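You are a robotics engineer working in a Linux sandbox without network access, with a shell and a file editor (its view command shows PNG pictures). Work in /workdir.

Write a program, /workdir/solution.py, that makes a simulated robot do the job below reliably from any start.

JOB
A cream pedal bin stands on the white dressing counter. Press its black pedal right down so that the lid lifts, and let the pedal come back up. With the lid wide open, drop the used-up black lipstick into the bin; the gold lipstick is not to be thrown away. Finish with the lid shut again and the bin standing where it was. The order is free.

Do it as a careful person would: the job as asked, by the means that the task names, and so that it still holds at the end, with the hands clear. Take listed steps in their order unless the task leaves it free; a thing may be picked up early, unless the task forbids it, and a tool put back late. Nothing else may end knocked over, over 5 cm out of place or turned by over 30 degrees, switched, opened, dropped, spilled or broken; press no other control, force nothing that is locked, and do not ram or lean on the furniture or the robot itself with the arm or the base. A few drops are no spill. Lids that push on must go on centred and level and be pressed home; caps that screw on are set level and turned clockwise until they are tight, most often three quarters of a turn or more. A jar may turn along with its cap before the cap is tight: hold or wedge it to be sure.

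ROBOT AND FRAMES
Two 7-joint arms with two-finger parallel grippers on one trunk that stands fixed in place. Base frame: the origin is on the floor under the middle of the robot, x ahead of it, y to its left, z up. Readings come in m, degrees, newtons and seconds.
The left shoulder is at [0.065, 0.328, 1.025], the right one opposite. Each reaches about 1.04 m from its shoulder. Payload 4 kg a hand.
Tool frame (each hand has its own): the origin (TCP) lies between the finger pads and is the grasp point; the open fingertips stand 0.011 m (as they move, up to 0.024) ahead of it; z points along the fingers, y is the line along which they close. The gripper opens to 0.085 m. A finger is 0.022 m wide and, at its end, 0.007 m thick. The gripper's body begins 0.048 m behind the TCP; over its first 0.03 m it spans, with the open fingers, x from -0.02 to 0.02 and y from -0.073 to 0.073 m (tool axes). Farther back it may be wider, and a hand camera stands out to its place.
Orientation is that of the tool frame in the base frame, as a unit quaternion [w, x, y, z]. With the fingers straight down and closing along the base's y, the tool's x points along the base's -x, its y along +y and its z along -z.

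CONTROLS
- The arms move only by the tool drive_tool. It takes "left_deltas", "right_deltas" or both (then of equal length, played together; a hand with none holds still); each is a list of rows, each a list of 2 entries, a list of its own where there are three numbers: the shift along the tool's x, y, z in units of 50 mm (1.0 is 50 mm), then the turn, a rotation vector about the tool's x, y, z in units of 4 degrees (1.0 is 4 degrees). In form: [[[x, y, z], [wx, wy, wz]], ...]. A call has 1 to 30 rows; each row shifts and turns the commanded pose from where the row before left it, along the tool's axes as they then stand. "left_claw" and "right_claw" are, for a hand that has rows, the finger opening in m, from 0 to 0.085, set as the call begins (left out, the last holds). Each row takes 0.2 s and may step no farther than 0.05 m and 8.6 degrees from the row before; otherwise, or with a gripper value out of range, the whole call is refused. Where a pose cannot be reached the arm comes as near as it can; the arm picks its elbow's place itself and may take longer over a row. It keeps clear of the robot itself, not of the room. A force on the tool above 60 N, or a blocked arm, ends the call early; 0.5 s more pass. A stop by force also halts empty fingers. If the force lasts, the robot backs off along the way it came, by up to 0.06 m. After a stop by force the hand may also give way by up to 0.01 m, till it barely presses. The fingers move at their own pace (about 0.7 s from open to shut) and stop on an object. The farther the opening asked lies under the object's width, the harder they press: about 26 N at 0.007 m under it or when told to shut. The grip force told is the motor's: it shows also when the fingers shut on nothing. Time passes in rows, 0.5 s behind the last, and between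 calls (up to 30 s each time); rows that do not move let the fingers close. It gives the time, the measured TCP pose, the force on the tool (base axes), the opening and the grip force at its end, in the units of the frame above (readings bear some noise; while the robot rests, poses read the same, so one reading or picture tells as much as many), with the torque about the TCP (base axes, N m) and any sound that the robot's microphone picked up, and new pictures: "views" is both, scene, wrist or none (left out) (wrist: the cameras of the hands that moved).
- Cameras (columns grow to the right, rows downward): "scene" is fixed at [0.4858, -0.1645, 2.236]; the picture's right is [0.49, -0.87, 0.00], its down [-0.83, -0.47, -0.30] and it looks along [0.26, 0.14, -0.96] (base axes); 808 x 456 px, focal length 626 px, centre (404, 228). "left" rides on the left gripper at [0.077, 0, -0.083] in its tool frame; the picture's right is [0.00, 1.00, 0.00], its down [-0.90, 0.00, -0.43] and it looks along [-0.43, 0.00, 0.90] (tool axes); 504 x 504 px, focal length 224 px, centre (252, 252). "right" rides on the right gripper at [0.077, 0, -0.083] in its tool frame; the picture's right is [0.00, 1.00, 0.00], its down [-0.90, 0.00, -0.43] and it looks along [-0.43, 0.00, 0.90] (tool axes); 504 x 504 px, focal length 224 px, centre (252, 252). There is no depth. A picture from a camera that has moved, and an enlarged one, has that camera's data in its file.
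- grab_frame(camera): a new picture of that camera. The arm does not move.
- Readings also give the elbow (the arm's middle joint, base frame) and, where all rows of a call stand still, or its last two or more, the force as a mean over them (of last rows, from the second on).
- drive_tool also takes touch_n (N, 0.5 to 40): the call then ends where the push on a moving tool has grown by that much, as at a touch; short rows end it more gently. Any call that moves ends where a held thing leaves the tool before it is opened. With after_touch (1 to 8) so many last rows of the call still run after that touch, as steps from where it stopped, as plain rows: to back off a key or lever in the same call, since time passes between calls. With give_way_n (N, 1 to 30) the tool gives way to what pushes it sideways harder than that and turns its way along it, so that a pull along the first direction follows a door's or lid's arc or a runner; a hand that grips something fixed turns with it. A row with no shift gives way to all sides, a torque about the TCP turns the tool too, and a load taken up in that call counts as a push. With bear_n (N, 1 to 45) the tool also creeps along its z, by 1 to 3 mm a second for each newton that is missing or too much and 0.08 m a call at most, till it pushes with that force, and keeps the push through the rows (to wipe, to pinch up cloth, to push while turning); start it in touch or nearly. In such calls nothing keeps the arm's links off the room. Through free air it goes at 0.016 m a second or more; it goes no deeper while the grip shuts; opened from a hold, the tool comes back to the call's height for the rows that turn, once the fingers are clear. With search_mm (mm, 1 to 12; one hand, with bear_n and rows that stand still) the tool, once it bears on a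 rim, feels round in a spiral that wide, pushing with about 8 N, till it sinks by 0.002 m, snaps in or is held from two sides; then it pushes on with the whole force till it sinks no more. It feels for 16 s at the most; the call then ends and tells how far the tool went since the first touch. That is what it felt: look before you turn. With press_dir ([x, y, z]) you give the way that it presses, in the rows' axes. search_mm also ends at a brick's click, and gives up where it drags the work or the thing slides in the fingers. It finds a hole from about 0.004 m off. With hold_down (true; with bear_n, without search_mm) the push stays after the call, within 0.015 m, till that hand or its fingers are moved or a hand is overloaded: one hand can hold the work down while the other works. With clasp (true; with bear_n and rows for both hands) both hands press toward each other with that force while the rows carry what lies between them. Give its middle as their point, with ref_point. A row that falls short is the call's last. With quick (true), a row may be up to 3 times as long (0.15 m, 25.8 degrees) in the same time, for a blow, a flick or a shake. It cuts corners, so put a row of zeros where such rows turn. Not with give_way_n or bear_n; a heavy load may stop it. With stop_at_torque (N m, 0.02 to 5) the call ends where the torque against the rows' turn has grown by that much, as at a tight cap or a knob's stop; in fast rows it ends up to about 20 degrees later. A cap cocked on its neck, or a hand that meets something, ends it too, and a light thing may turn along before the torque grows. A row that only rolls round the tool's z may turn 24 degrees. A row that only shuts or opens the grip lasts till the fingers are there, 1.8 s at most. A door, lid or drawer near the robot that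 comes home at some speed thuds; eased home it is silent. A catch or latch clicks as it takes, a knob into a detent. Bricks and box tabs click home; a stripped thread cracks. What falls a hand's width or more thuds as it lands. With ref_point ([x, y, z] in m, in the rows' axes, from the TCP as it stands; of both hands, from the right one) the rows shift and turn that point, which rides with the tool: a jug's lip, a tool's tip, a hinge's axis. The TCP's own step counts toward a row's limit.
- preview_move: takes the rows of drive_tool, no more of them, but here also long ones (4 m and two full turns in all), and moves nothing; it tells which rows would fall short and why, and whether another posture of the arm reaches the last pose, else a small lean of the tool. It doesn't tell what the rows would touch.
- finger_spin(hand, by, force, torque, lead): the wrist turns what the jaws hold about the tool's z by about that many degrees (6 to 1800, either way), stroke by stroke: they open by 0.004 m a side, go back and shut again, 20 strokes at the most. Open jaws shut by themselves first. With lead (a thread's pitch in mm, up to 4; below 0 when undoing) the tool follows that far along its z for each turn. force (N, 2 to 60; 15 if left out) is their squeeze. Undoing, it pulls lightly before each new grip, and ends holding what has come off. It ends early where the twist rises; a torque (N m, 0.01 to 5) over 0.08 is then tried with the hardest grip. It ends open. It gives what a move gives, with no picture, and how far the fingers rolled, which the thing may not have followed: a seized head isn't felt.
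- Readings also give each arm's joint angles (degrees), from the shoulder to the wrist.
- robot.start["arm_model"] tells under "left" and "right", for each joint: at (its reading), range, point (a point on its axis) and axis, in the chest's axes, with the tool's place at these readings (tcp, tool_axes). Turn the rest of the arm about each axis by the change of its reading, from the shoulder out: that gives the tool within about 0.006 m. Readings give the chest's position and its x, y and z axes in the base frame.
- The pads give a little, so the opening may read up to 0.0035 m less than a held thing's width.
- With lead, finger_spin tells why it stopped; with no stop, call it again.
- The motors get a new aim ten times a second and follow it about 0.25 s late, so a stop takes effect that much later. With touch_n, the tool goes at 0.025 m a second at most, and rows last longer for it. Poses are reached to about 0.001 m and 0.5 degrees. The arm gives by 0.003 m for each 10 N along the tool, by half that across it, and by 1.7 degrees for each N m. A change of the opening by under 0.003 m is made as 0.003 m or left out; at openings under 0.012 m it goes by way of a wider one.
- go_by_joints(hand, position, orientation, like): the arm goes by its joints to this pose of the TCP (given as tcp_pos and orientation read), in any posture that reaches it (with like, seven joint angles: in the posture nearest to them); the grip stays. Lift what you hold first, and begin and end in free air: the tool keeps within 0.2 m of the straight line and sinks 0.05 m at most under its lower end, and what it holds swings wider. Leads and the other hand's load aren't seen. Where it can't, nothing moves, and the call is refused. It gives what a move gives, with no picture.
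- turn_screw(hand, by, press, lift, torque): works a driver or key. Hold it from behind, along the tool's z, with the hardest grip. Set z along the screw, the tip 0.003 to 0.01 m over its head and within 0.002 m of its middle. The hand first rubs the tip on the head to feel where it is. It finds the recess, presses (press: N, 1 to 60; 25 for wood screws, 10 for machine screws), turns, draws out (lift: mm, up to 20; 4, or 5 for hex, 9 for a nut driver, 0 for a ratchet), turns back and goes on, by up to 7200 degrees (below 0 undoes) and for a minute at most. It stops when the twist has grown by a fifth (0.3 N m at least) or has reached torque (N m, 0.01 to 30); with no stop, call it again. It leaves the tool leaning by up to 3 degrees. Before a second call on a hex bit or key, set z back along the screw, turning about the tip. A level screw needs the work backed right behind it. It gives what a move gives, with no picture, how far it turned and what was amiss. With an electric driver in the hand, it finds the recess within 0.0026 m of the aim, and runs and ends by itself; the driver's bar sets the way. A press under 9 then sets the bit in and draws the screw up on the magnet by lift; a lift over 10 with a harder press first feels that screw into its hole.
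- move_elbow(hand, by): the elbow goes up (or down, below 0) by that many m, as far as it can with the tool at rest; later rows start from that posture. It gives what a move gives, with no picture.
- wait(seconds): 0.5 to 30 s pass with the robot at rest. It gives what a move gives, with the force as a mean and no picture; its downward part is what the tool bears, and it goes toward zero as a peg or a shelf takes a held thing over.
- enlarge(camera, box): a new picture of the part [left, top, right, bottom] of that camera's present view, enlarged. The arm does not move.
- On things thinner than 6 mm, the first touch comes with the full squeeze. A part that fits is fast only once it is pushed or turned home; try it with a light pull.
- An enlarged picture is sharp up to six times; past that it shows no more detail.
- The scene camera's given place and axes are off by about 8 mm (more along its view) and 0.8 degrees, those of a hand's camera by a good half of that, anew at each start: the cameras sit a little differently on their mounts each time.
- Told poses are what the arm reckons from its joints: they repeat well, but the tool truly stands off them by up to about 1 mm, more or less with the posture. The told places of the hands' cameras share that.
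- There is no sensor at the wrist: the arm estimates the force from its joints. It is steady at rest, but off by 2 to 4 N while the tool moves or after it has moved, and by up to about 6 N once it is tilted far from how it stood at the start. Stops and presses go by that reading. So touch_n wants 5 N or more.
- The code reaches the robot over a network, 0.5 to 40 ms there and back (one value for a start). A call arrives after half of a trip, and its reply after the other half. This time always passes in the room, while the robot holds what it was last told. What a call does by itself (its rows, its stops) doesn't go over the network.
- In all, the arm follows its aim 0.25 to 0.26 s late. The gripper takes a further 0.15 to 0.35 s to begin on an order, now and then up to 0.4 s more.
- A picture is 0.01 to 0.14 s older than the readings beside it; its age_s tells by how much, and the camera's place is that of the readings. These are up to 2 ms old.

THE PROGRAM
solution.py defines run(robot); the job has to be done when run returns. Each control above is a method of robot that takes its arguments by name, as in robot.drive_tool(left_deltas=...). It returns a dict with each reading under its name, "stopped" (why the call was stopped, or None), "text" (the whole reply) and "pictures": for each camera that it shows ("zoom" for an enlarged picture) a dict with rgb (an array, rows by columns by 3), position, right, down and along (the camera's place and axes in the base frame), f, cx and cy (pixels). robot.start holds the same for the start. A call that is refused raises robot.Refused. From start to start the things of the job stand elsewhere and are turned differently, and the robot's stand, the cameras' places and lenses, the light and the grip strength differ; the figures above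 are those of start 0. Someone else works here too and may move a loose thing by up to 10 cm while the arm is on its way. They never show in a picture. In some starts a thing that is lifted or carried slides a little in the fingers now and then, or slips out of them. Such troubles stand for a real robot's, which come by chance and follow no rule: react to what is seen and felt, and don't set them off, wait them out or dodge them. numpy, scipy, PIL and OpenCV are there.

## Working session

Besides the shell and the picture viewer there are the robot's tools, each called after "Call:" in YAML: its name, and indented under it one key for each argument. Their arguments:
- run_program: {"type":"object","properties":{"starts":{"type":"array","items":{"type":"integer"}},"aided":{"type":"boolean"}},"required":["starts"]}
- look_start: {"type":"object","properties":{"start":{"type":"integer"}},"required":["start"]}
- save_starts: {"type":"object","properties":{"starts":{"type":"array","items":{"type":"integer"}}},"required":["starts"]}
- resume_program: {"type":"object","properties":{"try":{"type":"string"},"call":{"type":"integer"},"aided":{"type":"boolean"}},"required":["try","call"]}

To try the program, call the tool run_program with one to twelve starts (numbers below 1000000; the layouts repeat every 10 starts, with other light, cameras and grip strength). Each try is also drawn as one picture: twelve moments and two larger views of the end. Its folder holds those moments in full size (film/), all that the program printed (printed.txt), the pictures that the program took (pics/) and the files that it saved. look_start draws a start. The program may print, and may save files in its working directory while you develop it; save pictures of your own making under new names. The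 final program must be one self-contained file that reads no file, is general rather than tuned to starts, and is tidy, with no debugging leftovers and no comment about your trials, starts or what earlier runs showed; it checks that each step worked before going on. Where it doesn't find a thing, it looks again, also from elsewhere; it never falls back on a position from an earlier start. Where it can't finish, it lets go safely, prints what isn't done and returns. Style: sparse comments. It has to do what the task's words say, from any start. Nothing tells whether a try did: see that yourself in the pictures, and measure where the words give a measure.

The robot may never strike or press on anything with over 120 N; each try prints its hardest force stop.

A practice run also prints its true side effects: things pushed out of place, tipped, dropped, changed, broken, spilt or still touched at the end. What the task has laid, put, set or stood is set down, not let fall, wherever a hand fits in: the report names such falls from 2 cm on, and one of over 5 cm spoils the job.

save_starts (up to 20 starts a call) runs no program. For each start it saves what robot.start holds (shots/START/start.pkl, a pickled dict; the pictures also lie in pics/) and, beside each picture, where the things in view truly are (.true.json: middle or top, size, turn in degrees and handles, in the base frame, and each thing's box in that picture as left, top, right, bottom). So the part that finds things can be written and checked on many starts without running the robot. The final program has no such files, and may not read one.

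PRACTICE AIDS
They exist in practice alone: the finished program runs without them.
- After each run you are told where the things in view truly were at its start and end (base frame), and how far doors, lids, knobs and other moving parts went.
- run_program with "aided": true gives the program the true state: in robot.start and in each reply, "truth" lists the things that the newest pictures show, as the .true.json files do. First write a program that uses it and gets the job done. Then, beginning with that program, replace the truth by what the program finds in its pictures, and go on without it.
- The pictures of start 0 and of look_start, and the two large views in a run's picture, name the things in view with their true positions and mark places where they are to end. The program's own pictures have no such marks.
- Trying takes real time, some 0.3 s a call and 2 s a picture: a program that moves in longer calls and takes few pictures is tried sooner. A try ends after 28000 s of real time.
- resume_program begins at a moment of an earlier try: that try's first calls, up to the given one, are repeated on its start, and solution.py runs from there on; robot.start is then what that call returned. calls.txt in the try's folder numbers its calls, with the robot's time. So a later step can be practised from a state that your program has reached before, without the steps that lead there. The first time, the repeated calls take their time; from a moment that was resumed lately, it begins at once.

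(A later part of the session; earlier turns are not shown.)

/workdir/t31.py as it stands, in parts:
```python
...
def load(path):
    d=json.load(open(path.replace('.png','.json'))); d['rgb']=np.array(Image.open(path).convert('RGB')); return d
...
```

Call:
run_program:
  starts: [905515,46026,213777,8128,654329,77140,380261,9052,561943,128734]

```text
start 905515: the program ran to its end; ended at 180 s after 85 calls; force stops 0; side effects: none; picture: runs/025_start905515/film.png
truly, at the start (base frame, m): pedal middle [0.627, -0.289, 0.839], turned to -0.0 degrees (shut 0.0, open 6.0); pedal bin lid middle [0.718, -0.171, 1.163], turned to -0.0 degrees (shut 0.0, open 94.0); lipstick middle [0.983, 0.064, 0.825], turned -45.0 degrees; pedal bin middle [0.719, -0.17, 0.972], turned -38.0 degrees; nail brush middle [0.536, -0.367, 0.88], turned -56.0 degrees; face cream lid middle [0.445, -0.516, 0.847], turned -135.0 degrees; brush pot middle [0.552, -0.382, 0.84], turned -45.0 degrees; face cream jar middle [0.445, -0.516, 0.825], turned -135.0 degrees; gel polish pot middle [0.544, -0.262, 0.809], turned -45.0 degrees; nail polish cap middle [0.544, -0.615, 0.854], turned -135.0 degrees
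truly, at the end (base frame, m): pedal middle [0.627, -0.289, 0.839], turned to -0.0 degrees (shut 0.0, open 6.0); pedal bin lid middle [0.719, -0.171, 1.163], turned to -0.0 degrees (shut 0.0, open 94.0); lipstick middle [0.698, -0.117, 0.835], turned -163.0 degrees; pedal bin middle [0.719, -0.17, 0.972], turned -38.0 degrees; face cream lid middle [0.445, -0.516, 0.847], turned -135.0 degrees; face cream jar middle [0.445, -0.516, 0.825], turned -135.0 degrees
truly, parts that move: pedal turns from 0 (shut) to 6 (open) degrees: -0 at the start, -0 to 6.5 on the way, -0 at the end; pedal bin lid turns from 0 (shut) to 94 (open) degrees: -0 at the start, -0 to 94 on the way, -0 at the end; eye shadow compact lid turns from 0 (shut) to 125 (open) degrees: -0 at the start, -0 to -0 on the way, -0 at the end; nail lamp long timer button slides from 0 (shut) to 3 (open) mm: -0 at the start, -0 to -0 on the way, -0 at the end; medicine cabinet tablet door turns from 0 (shut) to 110 (open) degrees: 0 at the start, 0 to 0 on the way, 0 at the end; medicine cabinet plaster door turns from 0 (shut) to 110 (open) degrees: 0 at the start, 0 to 0 on the way, 0 at the end; sunday lid turns from 0 (shut) to 120 (open) degrees: -0 at the start, -0 to -0 on the way, -0 at the end; nail lamp short timer button slides from 0 (shut) to 3 (open) mm: -0 at the start, -0 to -0 on the way, -0 at the end

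start 46026: the program ran to its end; ended at 173 s after 85 calls; force stops 0; side effects: none; picture: runs/025_start46026/film.png
truly, at the start (base frame, m): pedal middle [0.71, 0.146, 0.839], turned to -0.0 degrees (shut 0.0, open 6.0); pedal bin lid middle [0.81, 0.035, 1.163], turned to -0.0 degrees (shut 0.0, open 94.0); lipstick middle [0.643, 0.276, 0.825], turned 45.0 degrees; pedal bin middle [0.811, 0.035, 0.972], turned -138.0 degrees; lipstick cap middle [0.544, 0.375, 0.85], turned 45.0 degrees; lipstick middle [0.544, 0.375, 0.825], turned 45.0 degrees; straightener arm middle [0.387, 0.599, 0.846], turned to 11.0 degrees (shut 0.0, open 11.0); lipstick cap middle [0.643, 0.276, 0.85], turned 45.0 degrees; facial steamer switch middle [0.654, 0.47, 0.873], turned to -0.0 degrees (shut 0.0, open 14.0); heat mat middle [0.417, 0.629, 0.801], turned -45.0 degrees; hair straightener middle [0.417, 0.629, 0.821], turned -45.0 degrees
truly, at the end (base frame, m): pedal middle [0.711, 0.146, 0.839], turned to -0.0 degrees (shut 0.0, open 6.0); pedal bin lid middle [0.81, 0.035, 1.163], turned to -0.0 degrees (shut 0.0, open 94.0); lipstick middle [0.815, 0.02, 0.835], turned 51.0 degrees; pedal bin middle [0.811, 0.035, 0.972], turned -138.0 degrees
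truly, parts that move: pedal turns from 0 (shut) to 6 (open) degrees: -0 at the start, -0 to 6.5 on the way, -0 at the end; pedal bin lid turns from 0 (shut) to 94 (open) degrees: -0 at the start, -0 to 94 on the way, -0 at the end; straightener arm turns from 0 (shut) to 11 (open) degrees: 11 at the start, 11 to 11 on the way, 11 at the end; facial steamer switch turns from 0 (shut) to 14 (open) degrees: -0 at the start, -0 to -0 on the way, -0 at the end; wax warmer dial turns from 0 (shut) to 120 (open) degrees: 0 at the start, 0 to 0 on the way, 0 at the end; nail lamp short timer button slides from 0 (shut) to 3 (open) mm: -0 at the start, -0 to -0 on the way, -0 at the end; nail lamp long timer button slides from 0 (shut) to 3 (open) mm: -0 at the start, -0 to -0 on the way, -0 at the end; medicine cabinet tablet door turns from 0 (shut) to 110 (open) degrees: 0 at the start, 0 to 0 on the way, 0 at the end

start 213777: the program ran to its end; ended at 178 s after 86 calls; force stops 0; side effects: none; picture: runs/025_start213777/film.png
truly, at the start (base frame, m): pedal middle [0.42, 0.262, 0.839], turned to -0.0 degrees (shut 0.0, open 6.0); pedal bin lid middle [0.527, 0.365, 1.163], turned to -0.0 degrees (shut 0.0, open 94.0); lipstick middle [0.396, 0.523, 0.825], turned 45.0 degrees; pedal bin middle [0.528, 0.366, 0.972], turned -46.0 degrees; lipstick cap middle [0.396, 0.523, 0.85], turned 45.0 degrees; lipstick cap middle [0.297, 0.622, 0.85], turned 45.0 degrees; lipstick middle [0.297, 0.622, 0.825], turned 45.0 degrees
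truly, at the end (base frame, m): pedal middle [0.42, 0.262, 0.839], turned to -0.0 degrees (shut 0.0, open 6.0); pedal bin lid middle [0.527, 0.365, 1.163], turned to -0.0 degrees (shut 0.0, open 94.0); lipstick middle [0.491, 0.331, 0.835], turned -59.0 degrees; pedal bin middle [0.528, 0.366, 0.972], turned -46.0 degrees; lipstick cap middle [0.297, 0.622, 0.85], turned 45.0 degrees; straightener arm middle [0.139, 0.846, 0.846], turned to 11.0 degrees (shut 0.0, open 11.0); lipstick middle [0.297, 0.622, 0.825], turned 45.0 degrees
truly, parts that move: pedal turns from 0 (shut) to 6 (open) degrees: -0 at the start, -0 to 6.5 on the way, -0 at the end; pedal bin lid turns from 0 (shut) to 94 (open) degrees: -0 at the start, -0 to 94 on the way, -0 at the end; facial steamer switch turns from 0 (shut) to 14 (open) degrees: -0 at the start, -0 to -0 on the way, -0 at the end; straightener arm turns from 0 (shut) to 11 (open) degrees: 11 at the start, 11 to 11 on the way, 11 at the end; medicine cabinet tablet door turns from 0 (shut) to 110 (open) degrees: 0 at the start, 0 to 0 on the way, 0 at the end; wax warmer dial turns from 0 (shut) to 120 (open) degrees: 0 at the start, 0 to 0 on the way, 0 at the end; nail lamp short timer button slides from 0 (shut) to 3 (open) mm: -0 at the start, -0 to -0 on the way, -0 at the end; nail lamp long timer button slides from 0 (shut) to 3 (open) mm: -0 at the start, -0 to -0 on the way, -0 at the end

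start 8128: the program ran to its end; ended at 180 s after 85 calls; force stops 0; side effects: none; picture: runs/025_start8128/film.png
truly, at the start (base frame, m): pedal middle [0.658, -0.315, 0.839], turned to -0.0 degrees (shut 0.0, open 6.0); pedal bin lid middle [0.753, -0.2, 1.163], turned to -0.0 degrees (shut 0.0, open 94.0); lipstick middle [0.983, -0.007, 0.825], turned -45.0 degrees; pedal bin middle [0.754, -0.199, 0.972], turned -40.0 degrees; nail brush middle [0.536, -0.437, 0.88], turned -56.0 degrees; brush pot middle [0.552, -0.453, 0.84], turned -45.0 degrees; gel polish pot middle [0.544, -0.332, 0.809], turned -45.0 degrees; face cream lid middle [0.445, -0.587, 0.847], turned -135.0 degrees; face cream jar middle [0.445, -0.587, 0.825], turned -135.0 degrees
truly, at the end (base frame, m): pedal middle [0.658, -0.315, 0.839], turned to -0.0 degrees (shut 0.0, open 6.0); pedal bin lid middle [0.753, -0.2, 1.163], turned to -0.0 degrees (shut 0.0, open 94.0); lipstick middle [0.716, -0.22, 0.835], turned -45.0 degrees; pedal bin middle [0.754, -0.199, 0.972], turned -40.0 degrees; face cream lid middle [0.445, -0.587, 0.847], turned -135.0 degrees; nail brush middle [0.536, -0.437, 0.88], turned -56.0 degrees; face cream jar middle [0.445, -0.587, 0.825], turned -135.0 degrees; brush pot middle [0.552, -0.453, 0.84], turned -45.0 degrees
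truly, parts that move: pedal turns from 0 (shut) to 6 (open) degrees: -0 at the start, -0 to 6.5 on the way, -0 at the end; pedal bin lid turns from 0 (shut) to 94 (open) degrees: -0 at the start, -0 to 94 on the way, -0 at the end; nail lamp long timer button slides from 0 (shut) to 3 (open) mm: -0 at the start, -0 to -0 on the way, -0 at the end; medicine cabinet tablet door turns from 0 (shut) to 110 (open) degrees: 0 at the start, 0 to 0 on the way, 0 at the end; eye shadow compact lid turns from 0 (shut) to 125 (open) degrees: -0 at the start, -0 to -0 on the way, -0 at the end; medicine cabinet plaster door turns from 0 (shut) to 110 (open) degrees: 0 at the start, 0 to 0 on the way, 0 at the end; nail lamp short timer button slides from 0 (shut) to 3 (open) mm: -0 at the start, -0 to -0 on the way, -0 at the end; dresser make-up drawer slides from 0 (shut) to 370 (open) mm: 0 at the start, 0 to 0 on the way, 0 at the end

start 654329: the program ran to its end; ended at 223 s after 99 calls; force stops 0; side effects: none; picture: runs/025_start654329/film.png
truly, at the start (base frame, m): pedal middle [0.755, -0.389, 0.839], turned to -0.0 degrees (shut 0.0, open 6.0); pedal bin lid middle [0.667, -0.269, 1.163], turned to -0.0 degrees (shut 0.0, open 94.0); lipstick middle [0.841, -0.148, 0.825], turned -45.0 degrees; pedal bin middle [0.667, -0.268, 0.972], turned 36.0 degrees; gel polish pot middle [0.403, -0.474, 0.809], turned -45.0 degrees; nail brush middle [0.395, -0.579, 0.88], turned -56.0 degrees; brush pot middle [0.41, -0.594, 0.84], turned -45.0 degrees
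truly, at the end (base frame, m): pedal middle [0.755, -0.389, 0.839], turned to -0.0 degrees (shut 0.0, open 6.0); pedal bin lid middle [0.667, -0.269, 1.163], turned to -0.0 degrees (shut 0.0, open 94.0); lipstick middle [0.697, -0.268, 0.835], turned -71.0 degrees; pedal bin middle [0.667, -0.268, 0.972], turned 36.0 degrees; nail brush middle [0.395, -0.579, 0.88], turned -56.0 degrees; face cream lid middle [0.304, -0.728, 0.847], turned -135.0 degrees; brush pot middle [0.41, -0.594, 0.84], turned -45.0 degrees; face cream jar middle [0.304, -0.728, 0.825], turned -135.0 degrees
truly, parts that move: pedal turns from 0 (shut) to 6 (open) degrees: -0 at the start, -0 to 6.5 on the way, -0 at the end; pedal bin lid turns from 0 (shut) to 94 (open) degrees: -0 at the start, -0 to 94 on the way, -0 at the end; nail lamp long timer button slides from 0 (shut) to 3 (open) mm: -0 at the start, -0 to -0 on the way, -0 at the end; nail lamp short timer button slides from 0 (shut) to 3 (open) mm: -0 at the start, -0 to -0 on the way, -0 at the end; eye shadow compact lid turns from 0 (shut) to 125 (open) degrees: -0 at the start, -0 to -0 on the way, -0 at the end; medicine cabinet tablet door turns from 0 (shut) to 110 (open) degrees: 0 at the start, 0 to 0 on the way, 0 at the end; wax warmer dial turns from 0 (shut) to 120 (open) degrees: 0 at the start, 0 to 0 on the way, 0 at the end; medicine cabinet plaster door turns from 0 (shut) to 110 (open) degrees: 0 at the start, 0 to 0 on the way, 0 at the end

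start 77140: the program ran to its end; ended at 192 s after 94 calls; force stops 0; side effects: none; picture: runs/025_start77140/film.png
truly, at the start (base frame, m): pedal middle [0.689, 0.047, 0.839], turned to -0.0 degrees (shut 0.0, open 6.0); pedal bin lid middle [0.795, -0.057, 1.163], turned to -0.0 degrees (shut 0.0, open 94.0); lipstick middle [0.643, 0.134, 0.825], turned 45.0 degrees; pedal bin middle [0.796, -0.058, 0.972], turned -134.0 degrees; straightener arm middle [0.387, 0.457, 0.846], turned to 11.0 degrees (shut 0.0, open 11.0); lipstick cap middle [0.544, 0.233, 0.85], turned 45.0 degrees; hair straightener middle [0.417, 0.488, 0.821], turned -45.0 degrees; heat mat middle [0.417, 0.488, 0.801], turned -45.0 degrees; lipstick middle [0.544, 0.233, 0.825], turned 45.0 degrees; facial steamer switch middle [0.654, 0.328, 0.873], turned to -0.0 degrees (shut 0.0, open 14.0); hair straightener on button middle [0.491, 0.562, 0.84], slid to -0.0 (shut 0.0, open 0.003); facial steamer middle [0.686, 0.403, 0.931], turned -45.0 degrees; lipstick cap middle [0.643, 0.134, 0.85], turned 45.0 degrees
truly, at the end (base frame, m): pedal middle [0.689, 0.047, 0.839], turned to -0.0 degrees (shut 0.0, open 6.0); pedal bin lid middle [0.795, -0.057, 1.163], turned to -0.0 degrees (shut 0.0, open 94.0); lipstick middle [0.745, -0.014, 0.835], turned 56.0 degrees; pedal bin middle [0.796, -0.058, 0.972], turned -134.0 degrees
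truly, parts that move: pedal turns from 0 (shut) to 6 (open) degrees: -0 at the start, -0 to 6.5 on the way, -0 at the end; pedal bin lid turns from 0 (shut) to 94 (open) degrees: -0 at the start, -0 to 94 on the way, -0 at the end; straightener arm turns from 0 (shut) to 11 (open) degrees: 11 at the start, 11 to 11 on the way, 11 at the end; facial steamer switch turns from 0 (shut) to 14 (open) degrees: -0 at the start, -0 to -0 on the way, -0 at the end; hair straightener on button slides from 0 (shut) to 3 (open) mm: -0 at the start, -0 to -0 on the way, -0 at the end; wax warmer dial turns from 0 (shut) to 120 (open) degrees: 0 at the start, 0 to 0 on the way, 0 at the end; nail lamp short timer button slides from 0 (shut) to 3 (open) mm: -0 at the start, -0 to -0 on the way, -0 at the end; medicine cabinet tablet door turns from 0 (shut) to 110 (open) degrees: 0 at the start, 0 to 0 on the way, 0 at the end

start 380261: the program ran to its end; ended at 176 s after 91 calls; force stops 0; side effects: none; picture: runs/025_start380261/film.png
truly, at the start (base frame, m): pedal middle [0.557, -0.077, 0.839], turned to -0.0 degrees (shut 0.0, open 6.0); pedal bin lid middle [0.706, -0.073, 1.163], turned to -0.0 degrees (shut 0.0, open 94.0); lipstick middle [0.75, 0.14, 0.825], turned 0.0 degrees; pedal bin middle [0.707, -0.073, 0.972], turned -89.0 degrees; gel polish pot middle [0.67, -0.4, 0.809], turned 0.0 degrees
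truly, at the end (base frame, m): pedal middle [0.557, -0.077, 0.839], turned to -0.0 degrees (shut 0.0, open 6.0); pedal bin lid middle [0.706, -0.073, 1.163], turned to -0.0 degrees (shut 0.0, open 94.0); lipstick middle [0.705, -0.072, 0.835], turned 1.0 degrees; pedal bin middle [0.707, -0.073, 0.972], turned -89.0 degrees
truly, parts that move: pedal turns from 0 (shut) to 6 (open) degrees: -0 at the start, -0 to 6.5 on the way, -0 at the end; pedal bin lid turns from 0 (shut) to 94 (open) degrees: -0 at the start, -0 to 94 on the way, -0 at the end; wax warmer dial turns from 0 (shut) to 120 (open) degrees: 0 at the start, 0 to 0 on the way, 0 at the end; medicine cabinet tablet door turns from 0 (shut) to 110 (open) degrees: 0 at the start, 0 to 0 on the way, 0 at the end; facial steamer switch turns from 0 (shut) to 14 (open) degrees: -0 at the start, -0 to -0 on the way, -0 at the end; straightener arm turns from 0 (shut) to 11 (open) degrees: 11 at the start, 11 to 11 on the way, 11 at the end; hair straightener on button slides from 0 (shut) to 3 (open) mm: -0 at the start, -0 to -0 on the way, -0 at the end; nail lamp short timer button slides from 0 (shut) to 3 (open) mm: -0 at the start, -0 to -0 on the way, -0 at the end

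start 9052: the program ran to its end; ended at 173 s after 82 calls; force stops 0; side effects: none; picture: runs/025_start9052/film.png
truly, at the start (base frame, m): pedal middle [0.561, -0.308, 0.839], turned to -0.0 degrees (shut 0.0, open 6.0); pedal bin lid middle [0.665, -0.202, 1.163], turned to -0.0 degrees (shut 0.0, open 94.0); lipstick middle [0.912, -0.007, 0.825], turned -45.0 degrees; pedal bin middle [0.666, -0.201, 0.972], turned -44.0 degrees; nail brush middle [0.466, -0.437, 0.88], turned -56.0 degrees; brush pot middle [0.481, -0.453, 0.84], turned -45.0 degrees; gel polish pot middle [0.474, -0.332, 0.809], turned -45.0 degrees; face cream lid middle [0.375, -0.587, 0.847], turned -135.0 degrees; face cream jar middle [0.375, -0.587, 0.825], turned -135.0 degrees
truly, at the end (base frame, m): pedal middle [0.561, -0.308, 0.839], turned to -0.0 degrees (shut 0.0, open 6.0); pedal bin lid middle [0.665, -0.202, 1.163], turned to -0.0 degrees (shut 0.0, open 94.0); lipstick middle [0.728, -0.174, 0.835], turned -70.0 degrees; pedal bin middle [0.666, -0.201, 0.972], turned -44.0 degrees; nail brush middle [0.466, -0.437, 0.88], turned -56.0 degrees; face cream lid middle [0.375, -0.587, 0.847], turned -135.0 degrees; face cream jar middle [0.375, -0.587, 0.825], turned -135.0 degrees; brush pot middle [0.481, -0.453, 0.84], turned -45.0 degrees; gel polish pot middle [0.474, -0.332, 0.809], turned -45.0 degrees
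truly, parts that move: pedal turns from 0 (shut) to 6 (open) degrees: -0 at the start, -0 to 6.5 on the way, -0 at the end; pedal bin lid turns from 0 (shut) to 94 (open) degrees: -0 at the start, -0 to 94 on the way, -0 at the end; nail lamp long timer button slides from 0 (shut) to 3 (open) mm: -0 at the start, -0 to -0 on the way, -0 at the end; medicine cabinet tablet door turns from 0 (shut) to 110 (open) degrees: 0 at the start, 0 to 0 on the way, 0 at the end; eye shadow compact lid turns from 0 (shut) to 125 (open) degrees: -0 at the start, -0 to -0 on the way, -0 at the end; nail lamp short timer button slides from 0 (shut) to 3 (open) mm: -0 at the start, -0 to -0 on the way, -0 at the end; medicine cabinet plaster door turns from 0 (shut) to 110 (open) degrees: 0 at the start, 0 to 0 on the way, 0 at the end; dresser make-up drawer slides from 0 (shut) to 370 (open) mm: 0 at the start, 0 to 0 on the way, 0 at the end

start 561943: the program ran to its end; ended at 204 s after 89 calls; force stops 0; side effects: none; picture: runs/025_start561943/film.png
truly, at the start (base frame, m): pedal middle [0.547, 0.143, 0.839], turned to -0.0 degrees (shut 0.0, open 6.0); pedal bin lid middle [0.666, 0.054, 1.163], turned to -0.0 degrees (shut 0.0, open 94.0); lipstick middle [0.573, 0.205, 0.825], turned 45.0 degrees; pedal bin middle [0.667, 0.053, 0.972], turned -127.0 degrees; lipstick cap middle [0.474, 0.304, 0.85], turned 45.0 degrees; lipstick middle [0.474, 0.304, 0.825], turned 45.0 degrees; facial steamer switch middle [0.583, 0.399, 0.873], turned to -0.0 degrees (shut 0.0, open 14.0); straightener arm middle [0.316, 0.528, 0.846], turned to 11.0 degrees (shut 0.0, open 11.0); lipstick cap middle [0.573, 0.205, 0.85], turned 45.0 degrees; facial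 steamer middle [0.615, 0.474, 0.931], turned -45.0 degrees; hair straightener middle [0.346, 0.559, 0.821], turned -45.0 degrees; heat mat middle [0.346, 0.559, 0.801], turned -45.0 degrees; hair straightener on button middle [0.421, 0.633, 0.84], slid to -0.0 (shut 0.0, open 0.003)
truly, at the end (base frame, m): pedal middle [0.547, 0.143, 0.839], turned to -0.0 degrees (shut 0.0, open 6.0); pedal bin lid middle [0.666, 0.054, 1.163], turned to -0.0 degrees (shut 0.0, open 94.0); lipstick middle [0.635, 0.068, 0.835], turned 64.0 degrees; pedal bin middle [0.667, 0.053, 0.972], turned -127.0 degrees; lipstick cap middle [0.474, 0.304, 0.85], turned 45.0 degrees; straightener arm middle [0.316, 0.528, 0.846], turned to 11.0 degrees (shut 0.0, open 11.0); heat mat middle [0.346, 0.559, 0.801], turned -45.0 degrees
truly, parts that move: pedal turns from 0 (shut) to 6 (open) degrees: -0 at the start, -0 to 6.5 on the way, -0 at the end; pedal bin lid turns from 0 (shut) to 94 (open) degrees: -0 at the start, -0 to 94 on the way, -0 at the end; facial steamer switch turns from 0 (shut) to 14 (open) degrees: -0 at the start, -0 to -0 on the way, -0 at the end; straightener arm turns from 0 (shut) to 11 (open) degrees: 11 at the start, 11 to 11 on the way, 11 at the end; hair straightener on button slides from 0 (shut) to 3 (open) mm: -0 at the start, -0 to -0 on the way, -0 at the end; wax warmer dial turns from 0 (shut) to 120 (open) degrees: 0 at the start, 0 to 0 on the way, 0 at the end; nail lamp short timer button slides from 0 (shut) to 3 (open) mm: -0 at the start, -0 to -0 on the way, -0 at the end; medicine cabinet tablet door turns from 0 (shut) to 110 (open) degrees: 0 at the start, 0 to 0 on the way, 0 at the end

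start 128734: the program ran to its end; ended at 195 s after 95 calls; force stops 0; side effects: none; picture: runs/025_start128734/film.png
truly, at the start (base frame, m): pedal middle [0.689, 0.193, 0.839], turned to -0.0 degrees (shut 0.0, open 6.0); pedal bin lid middle [0.665, 0.34, 1.163], turned to -0.0 degrees (shut 0.0, open 94.0); pedal bin middle [0.665, 0.341, 0.972], turned 9.0 degrees
truly, at the end (base frame, m): pedal middle [0.689, 0.193, 0.839], turned to -0.0 degrees (shut 0.0, open 6.0); pedal bin lid middle [0.665, 0.34, 1.163], turned to -0.0 degrees (shut 0.0, open 94.0); pedal bin middle [0.665, 0.341, 0.972], turned 9.0 degrees; face cream lid middle [0.73, -0.2, 0.847], turned -90.0 degrees
truly, parts that move: pedal turns from 0 (shut) to 6 (open) degrees: -0 at the start, -0 to 6.5 on the way, -0 at the end; pedal bin lid turns from 0 (shut) to 94 (open) degrees: -0 at the start, -0 to 94 on the way, -0 at the end; nail lamp short timer button slides from 0 (shut) to 3 (open) mm: -0 at the start, -0 to -0 on the way, -0 at the end; nail lamp long timer button slides from 0 (shut) to 3 (open) mm: -0 at the start, -0 to -0 on the way, -0 at the end; wax warmer dial turns from 0 (shut) to 120 (open) degrees: 0 at the start, 0 to 0 on the way, 0 at the end; eye shadow compact lid turns from 0 (shut) to 125 (open) degrees: -0 at the start, -0 to -0 on the way, -0 at the end; dresser make-up drawer slides from 0 (shut) to 370 (open) mm: 0 at the start, 0 to 0 on the way, 0 at the end; facial steamer switch turns from 0 (shut) to 14 (open) degrees: -0 at the start, -0 to -0 on the way, -0 at the end
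```

View /workdir/runs/025_start128734/film.png

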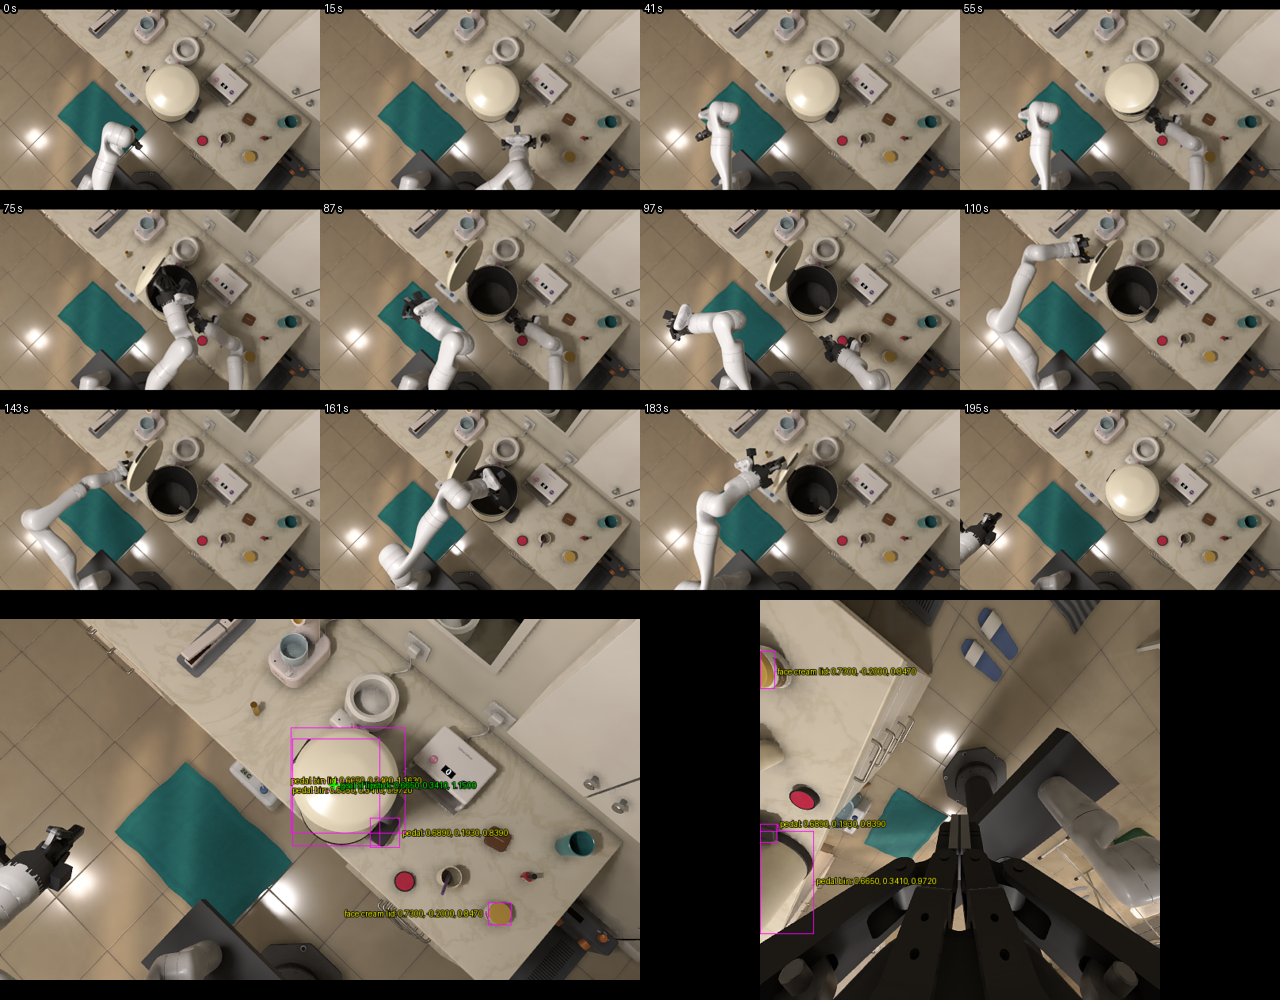

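```bash
cd /workdir; wc -c runs/025_*/printed.txt; cmp solution.py runs/025_start128734/solution.py && echo same; python - <<'E'
from PIL import Image
import glob, json
d='runs/025_start128734/pics/'
fs=sorted(glob.glob(d+'*_left.png')+glob.glob(d+'*_right.png'))[-3:]+sorted(glob.glob(d+'*_scene.png'))[-1:]
for f in fs: print(f, json.load(open(f.replace('.png','.json'))).get('position'))
ims=[Image.open(f).convert('RGB') for f in fs]
M=Image.new('RGB',(504*3,960))
for k,i in enumerate(ims[:3]): M.paste(i,(504*k,0))
M.paste(ims[3],(0,504)); M.save('out/m128734.png')
E
```

```text
0 runs/025_start128734/printed.txt
0 runs/025_start213777/printed.txt
0 runs/025_start380261/printed.txt
0 runs/025_start46026/printed.txt
0 runs/025_start561943/printed.txt
0 runs/025_start654329/printed.txt
0 runs/025_start77140/printed.txt
0 runs/025_start8128/printed.txt
0 runs/025_start9052/printed.txt
0 runs/025_start905515/printed.txt
0 total
same
runs/025_start128734/pics/077_left.png [0.4466, 0.596, 1.2035]
runs/025_start128734/pics/083_left.png [0.6367, 0.609, 1.0333]
runs/025_start128734/pics/097_left.png [0.6946, 0.3263, 1.361]
runs/025_start128734/pics/117_scene.png [0.4619, 0.2024, 2.2952]
```

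View /workdir/out/m128734.png

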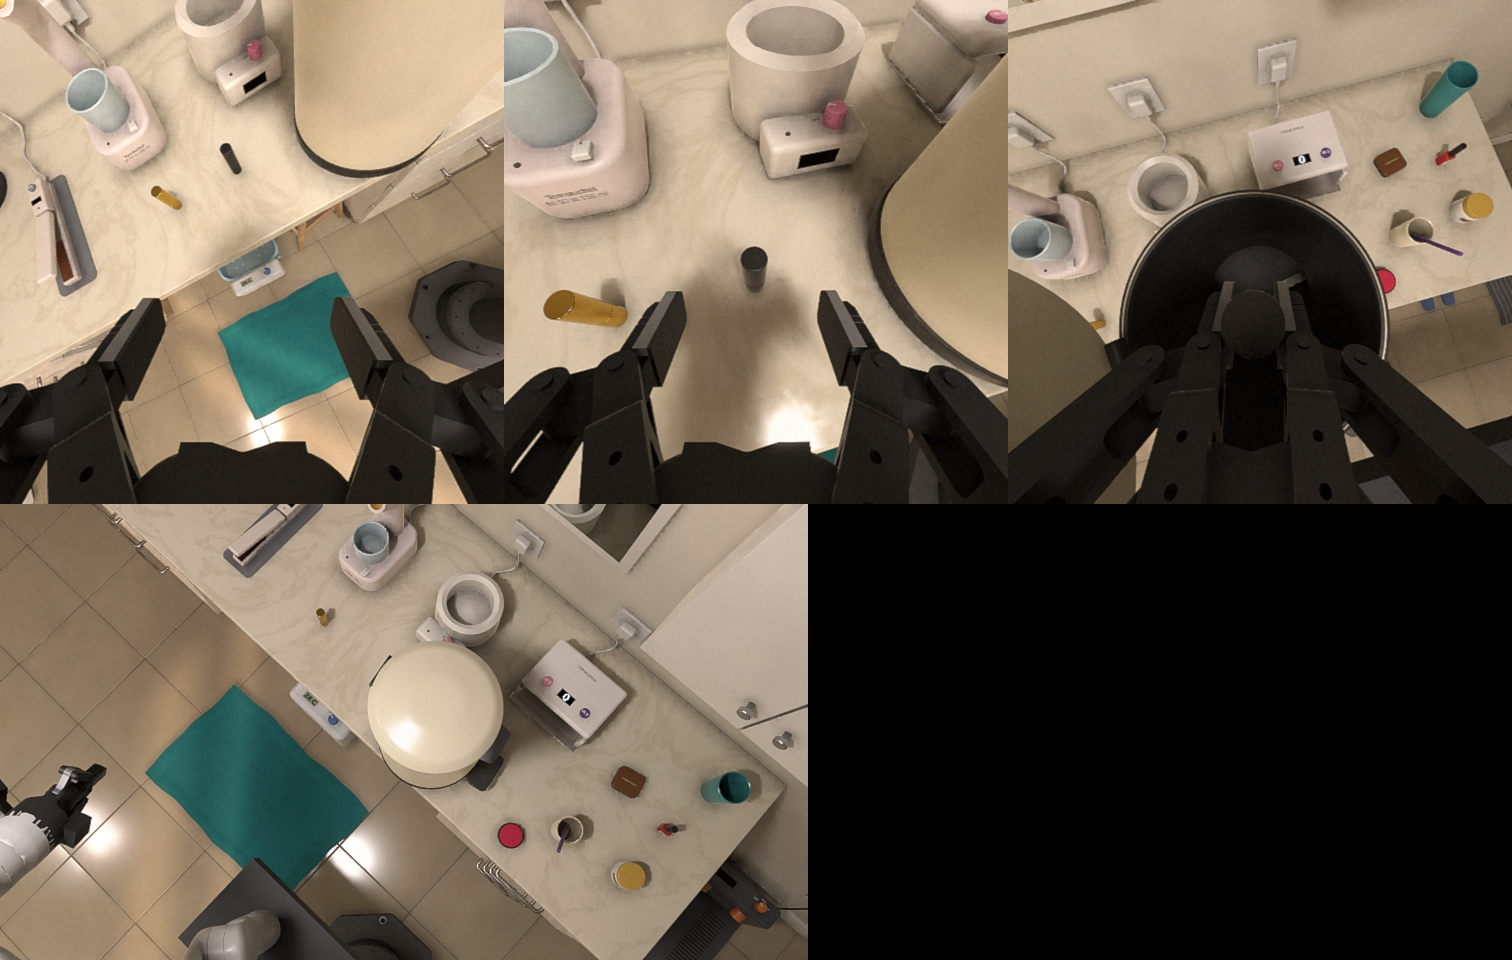

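```bash
cd /workdir; cmp solution.py final_v4.py && python -m py_compile solution.py && grep -n "#" solution.py; grep -nE "^import|^from|print\(" solution.py
```

```text
13:# Sizes of the furniture and the things (m, degrees).
23:TIP = 0.012  # the ball that stands for the shut fingertips lies this far ahead of the TCP
25:PADS, FINGERS = 4, 10  # so many of the hand's first balls are its pads, and its whole fingers
27:HOVER, ENTRY, END = 0, 5, 9  # steps of a tool path
229:        # The counter's height is known well, so it needs less of a margin.
433:        # Seen from nearly straight above, the glossy shaft mirrors the counter and only the top shows black.
718:        # It is carried over the counter and by the short way, not above the other things.
732:        bias += 30 * np.maximum(0, np.abs(R[:, 2, 1]) - 0.2)  # no finger under the lipstick
874:        self.idle = set()  # hands that stand out over the counter and may be taken back
875:        self.loaded = None  # the hand that holds the lipstick
876:        self.trail = []  # where that hand was each time its hold was checked
971:                # A move ends where its load is lost, and the fingers need a moment to show it.
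984:        self.earlier = None  # the scene before anything was touched
985:        self.hints = []  # places where the lipstick may be, with their likelihoods
987:        self.grasp = self.drop = None  # the plans by which the lipstick was taken and is to be dropped
2:import copy
3:from collections import namedtuple
5:import cv2
6:import numpy as np
7:from scipy.spatial import cKDTree
8:from scipy.spatial.transform import Rotation
1300:            print(f"{what}: {setback}")
1303:    print(f"Not done: {what}.")
1313:        print("Not done: dropping the black lipstick into the bin.")
```

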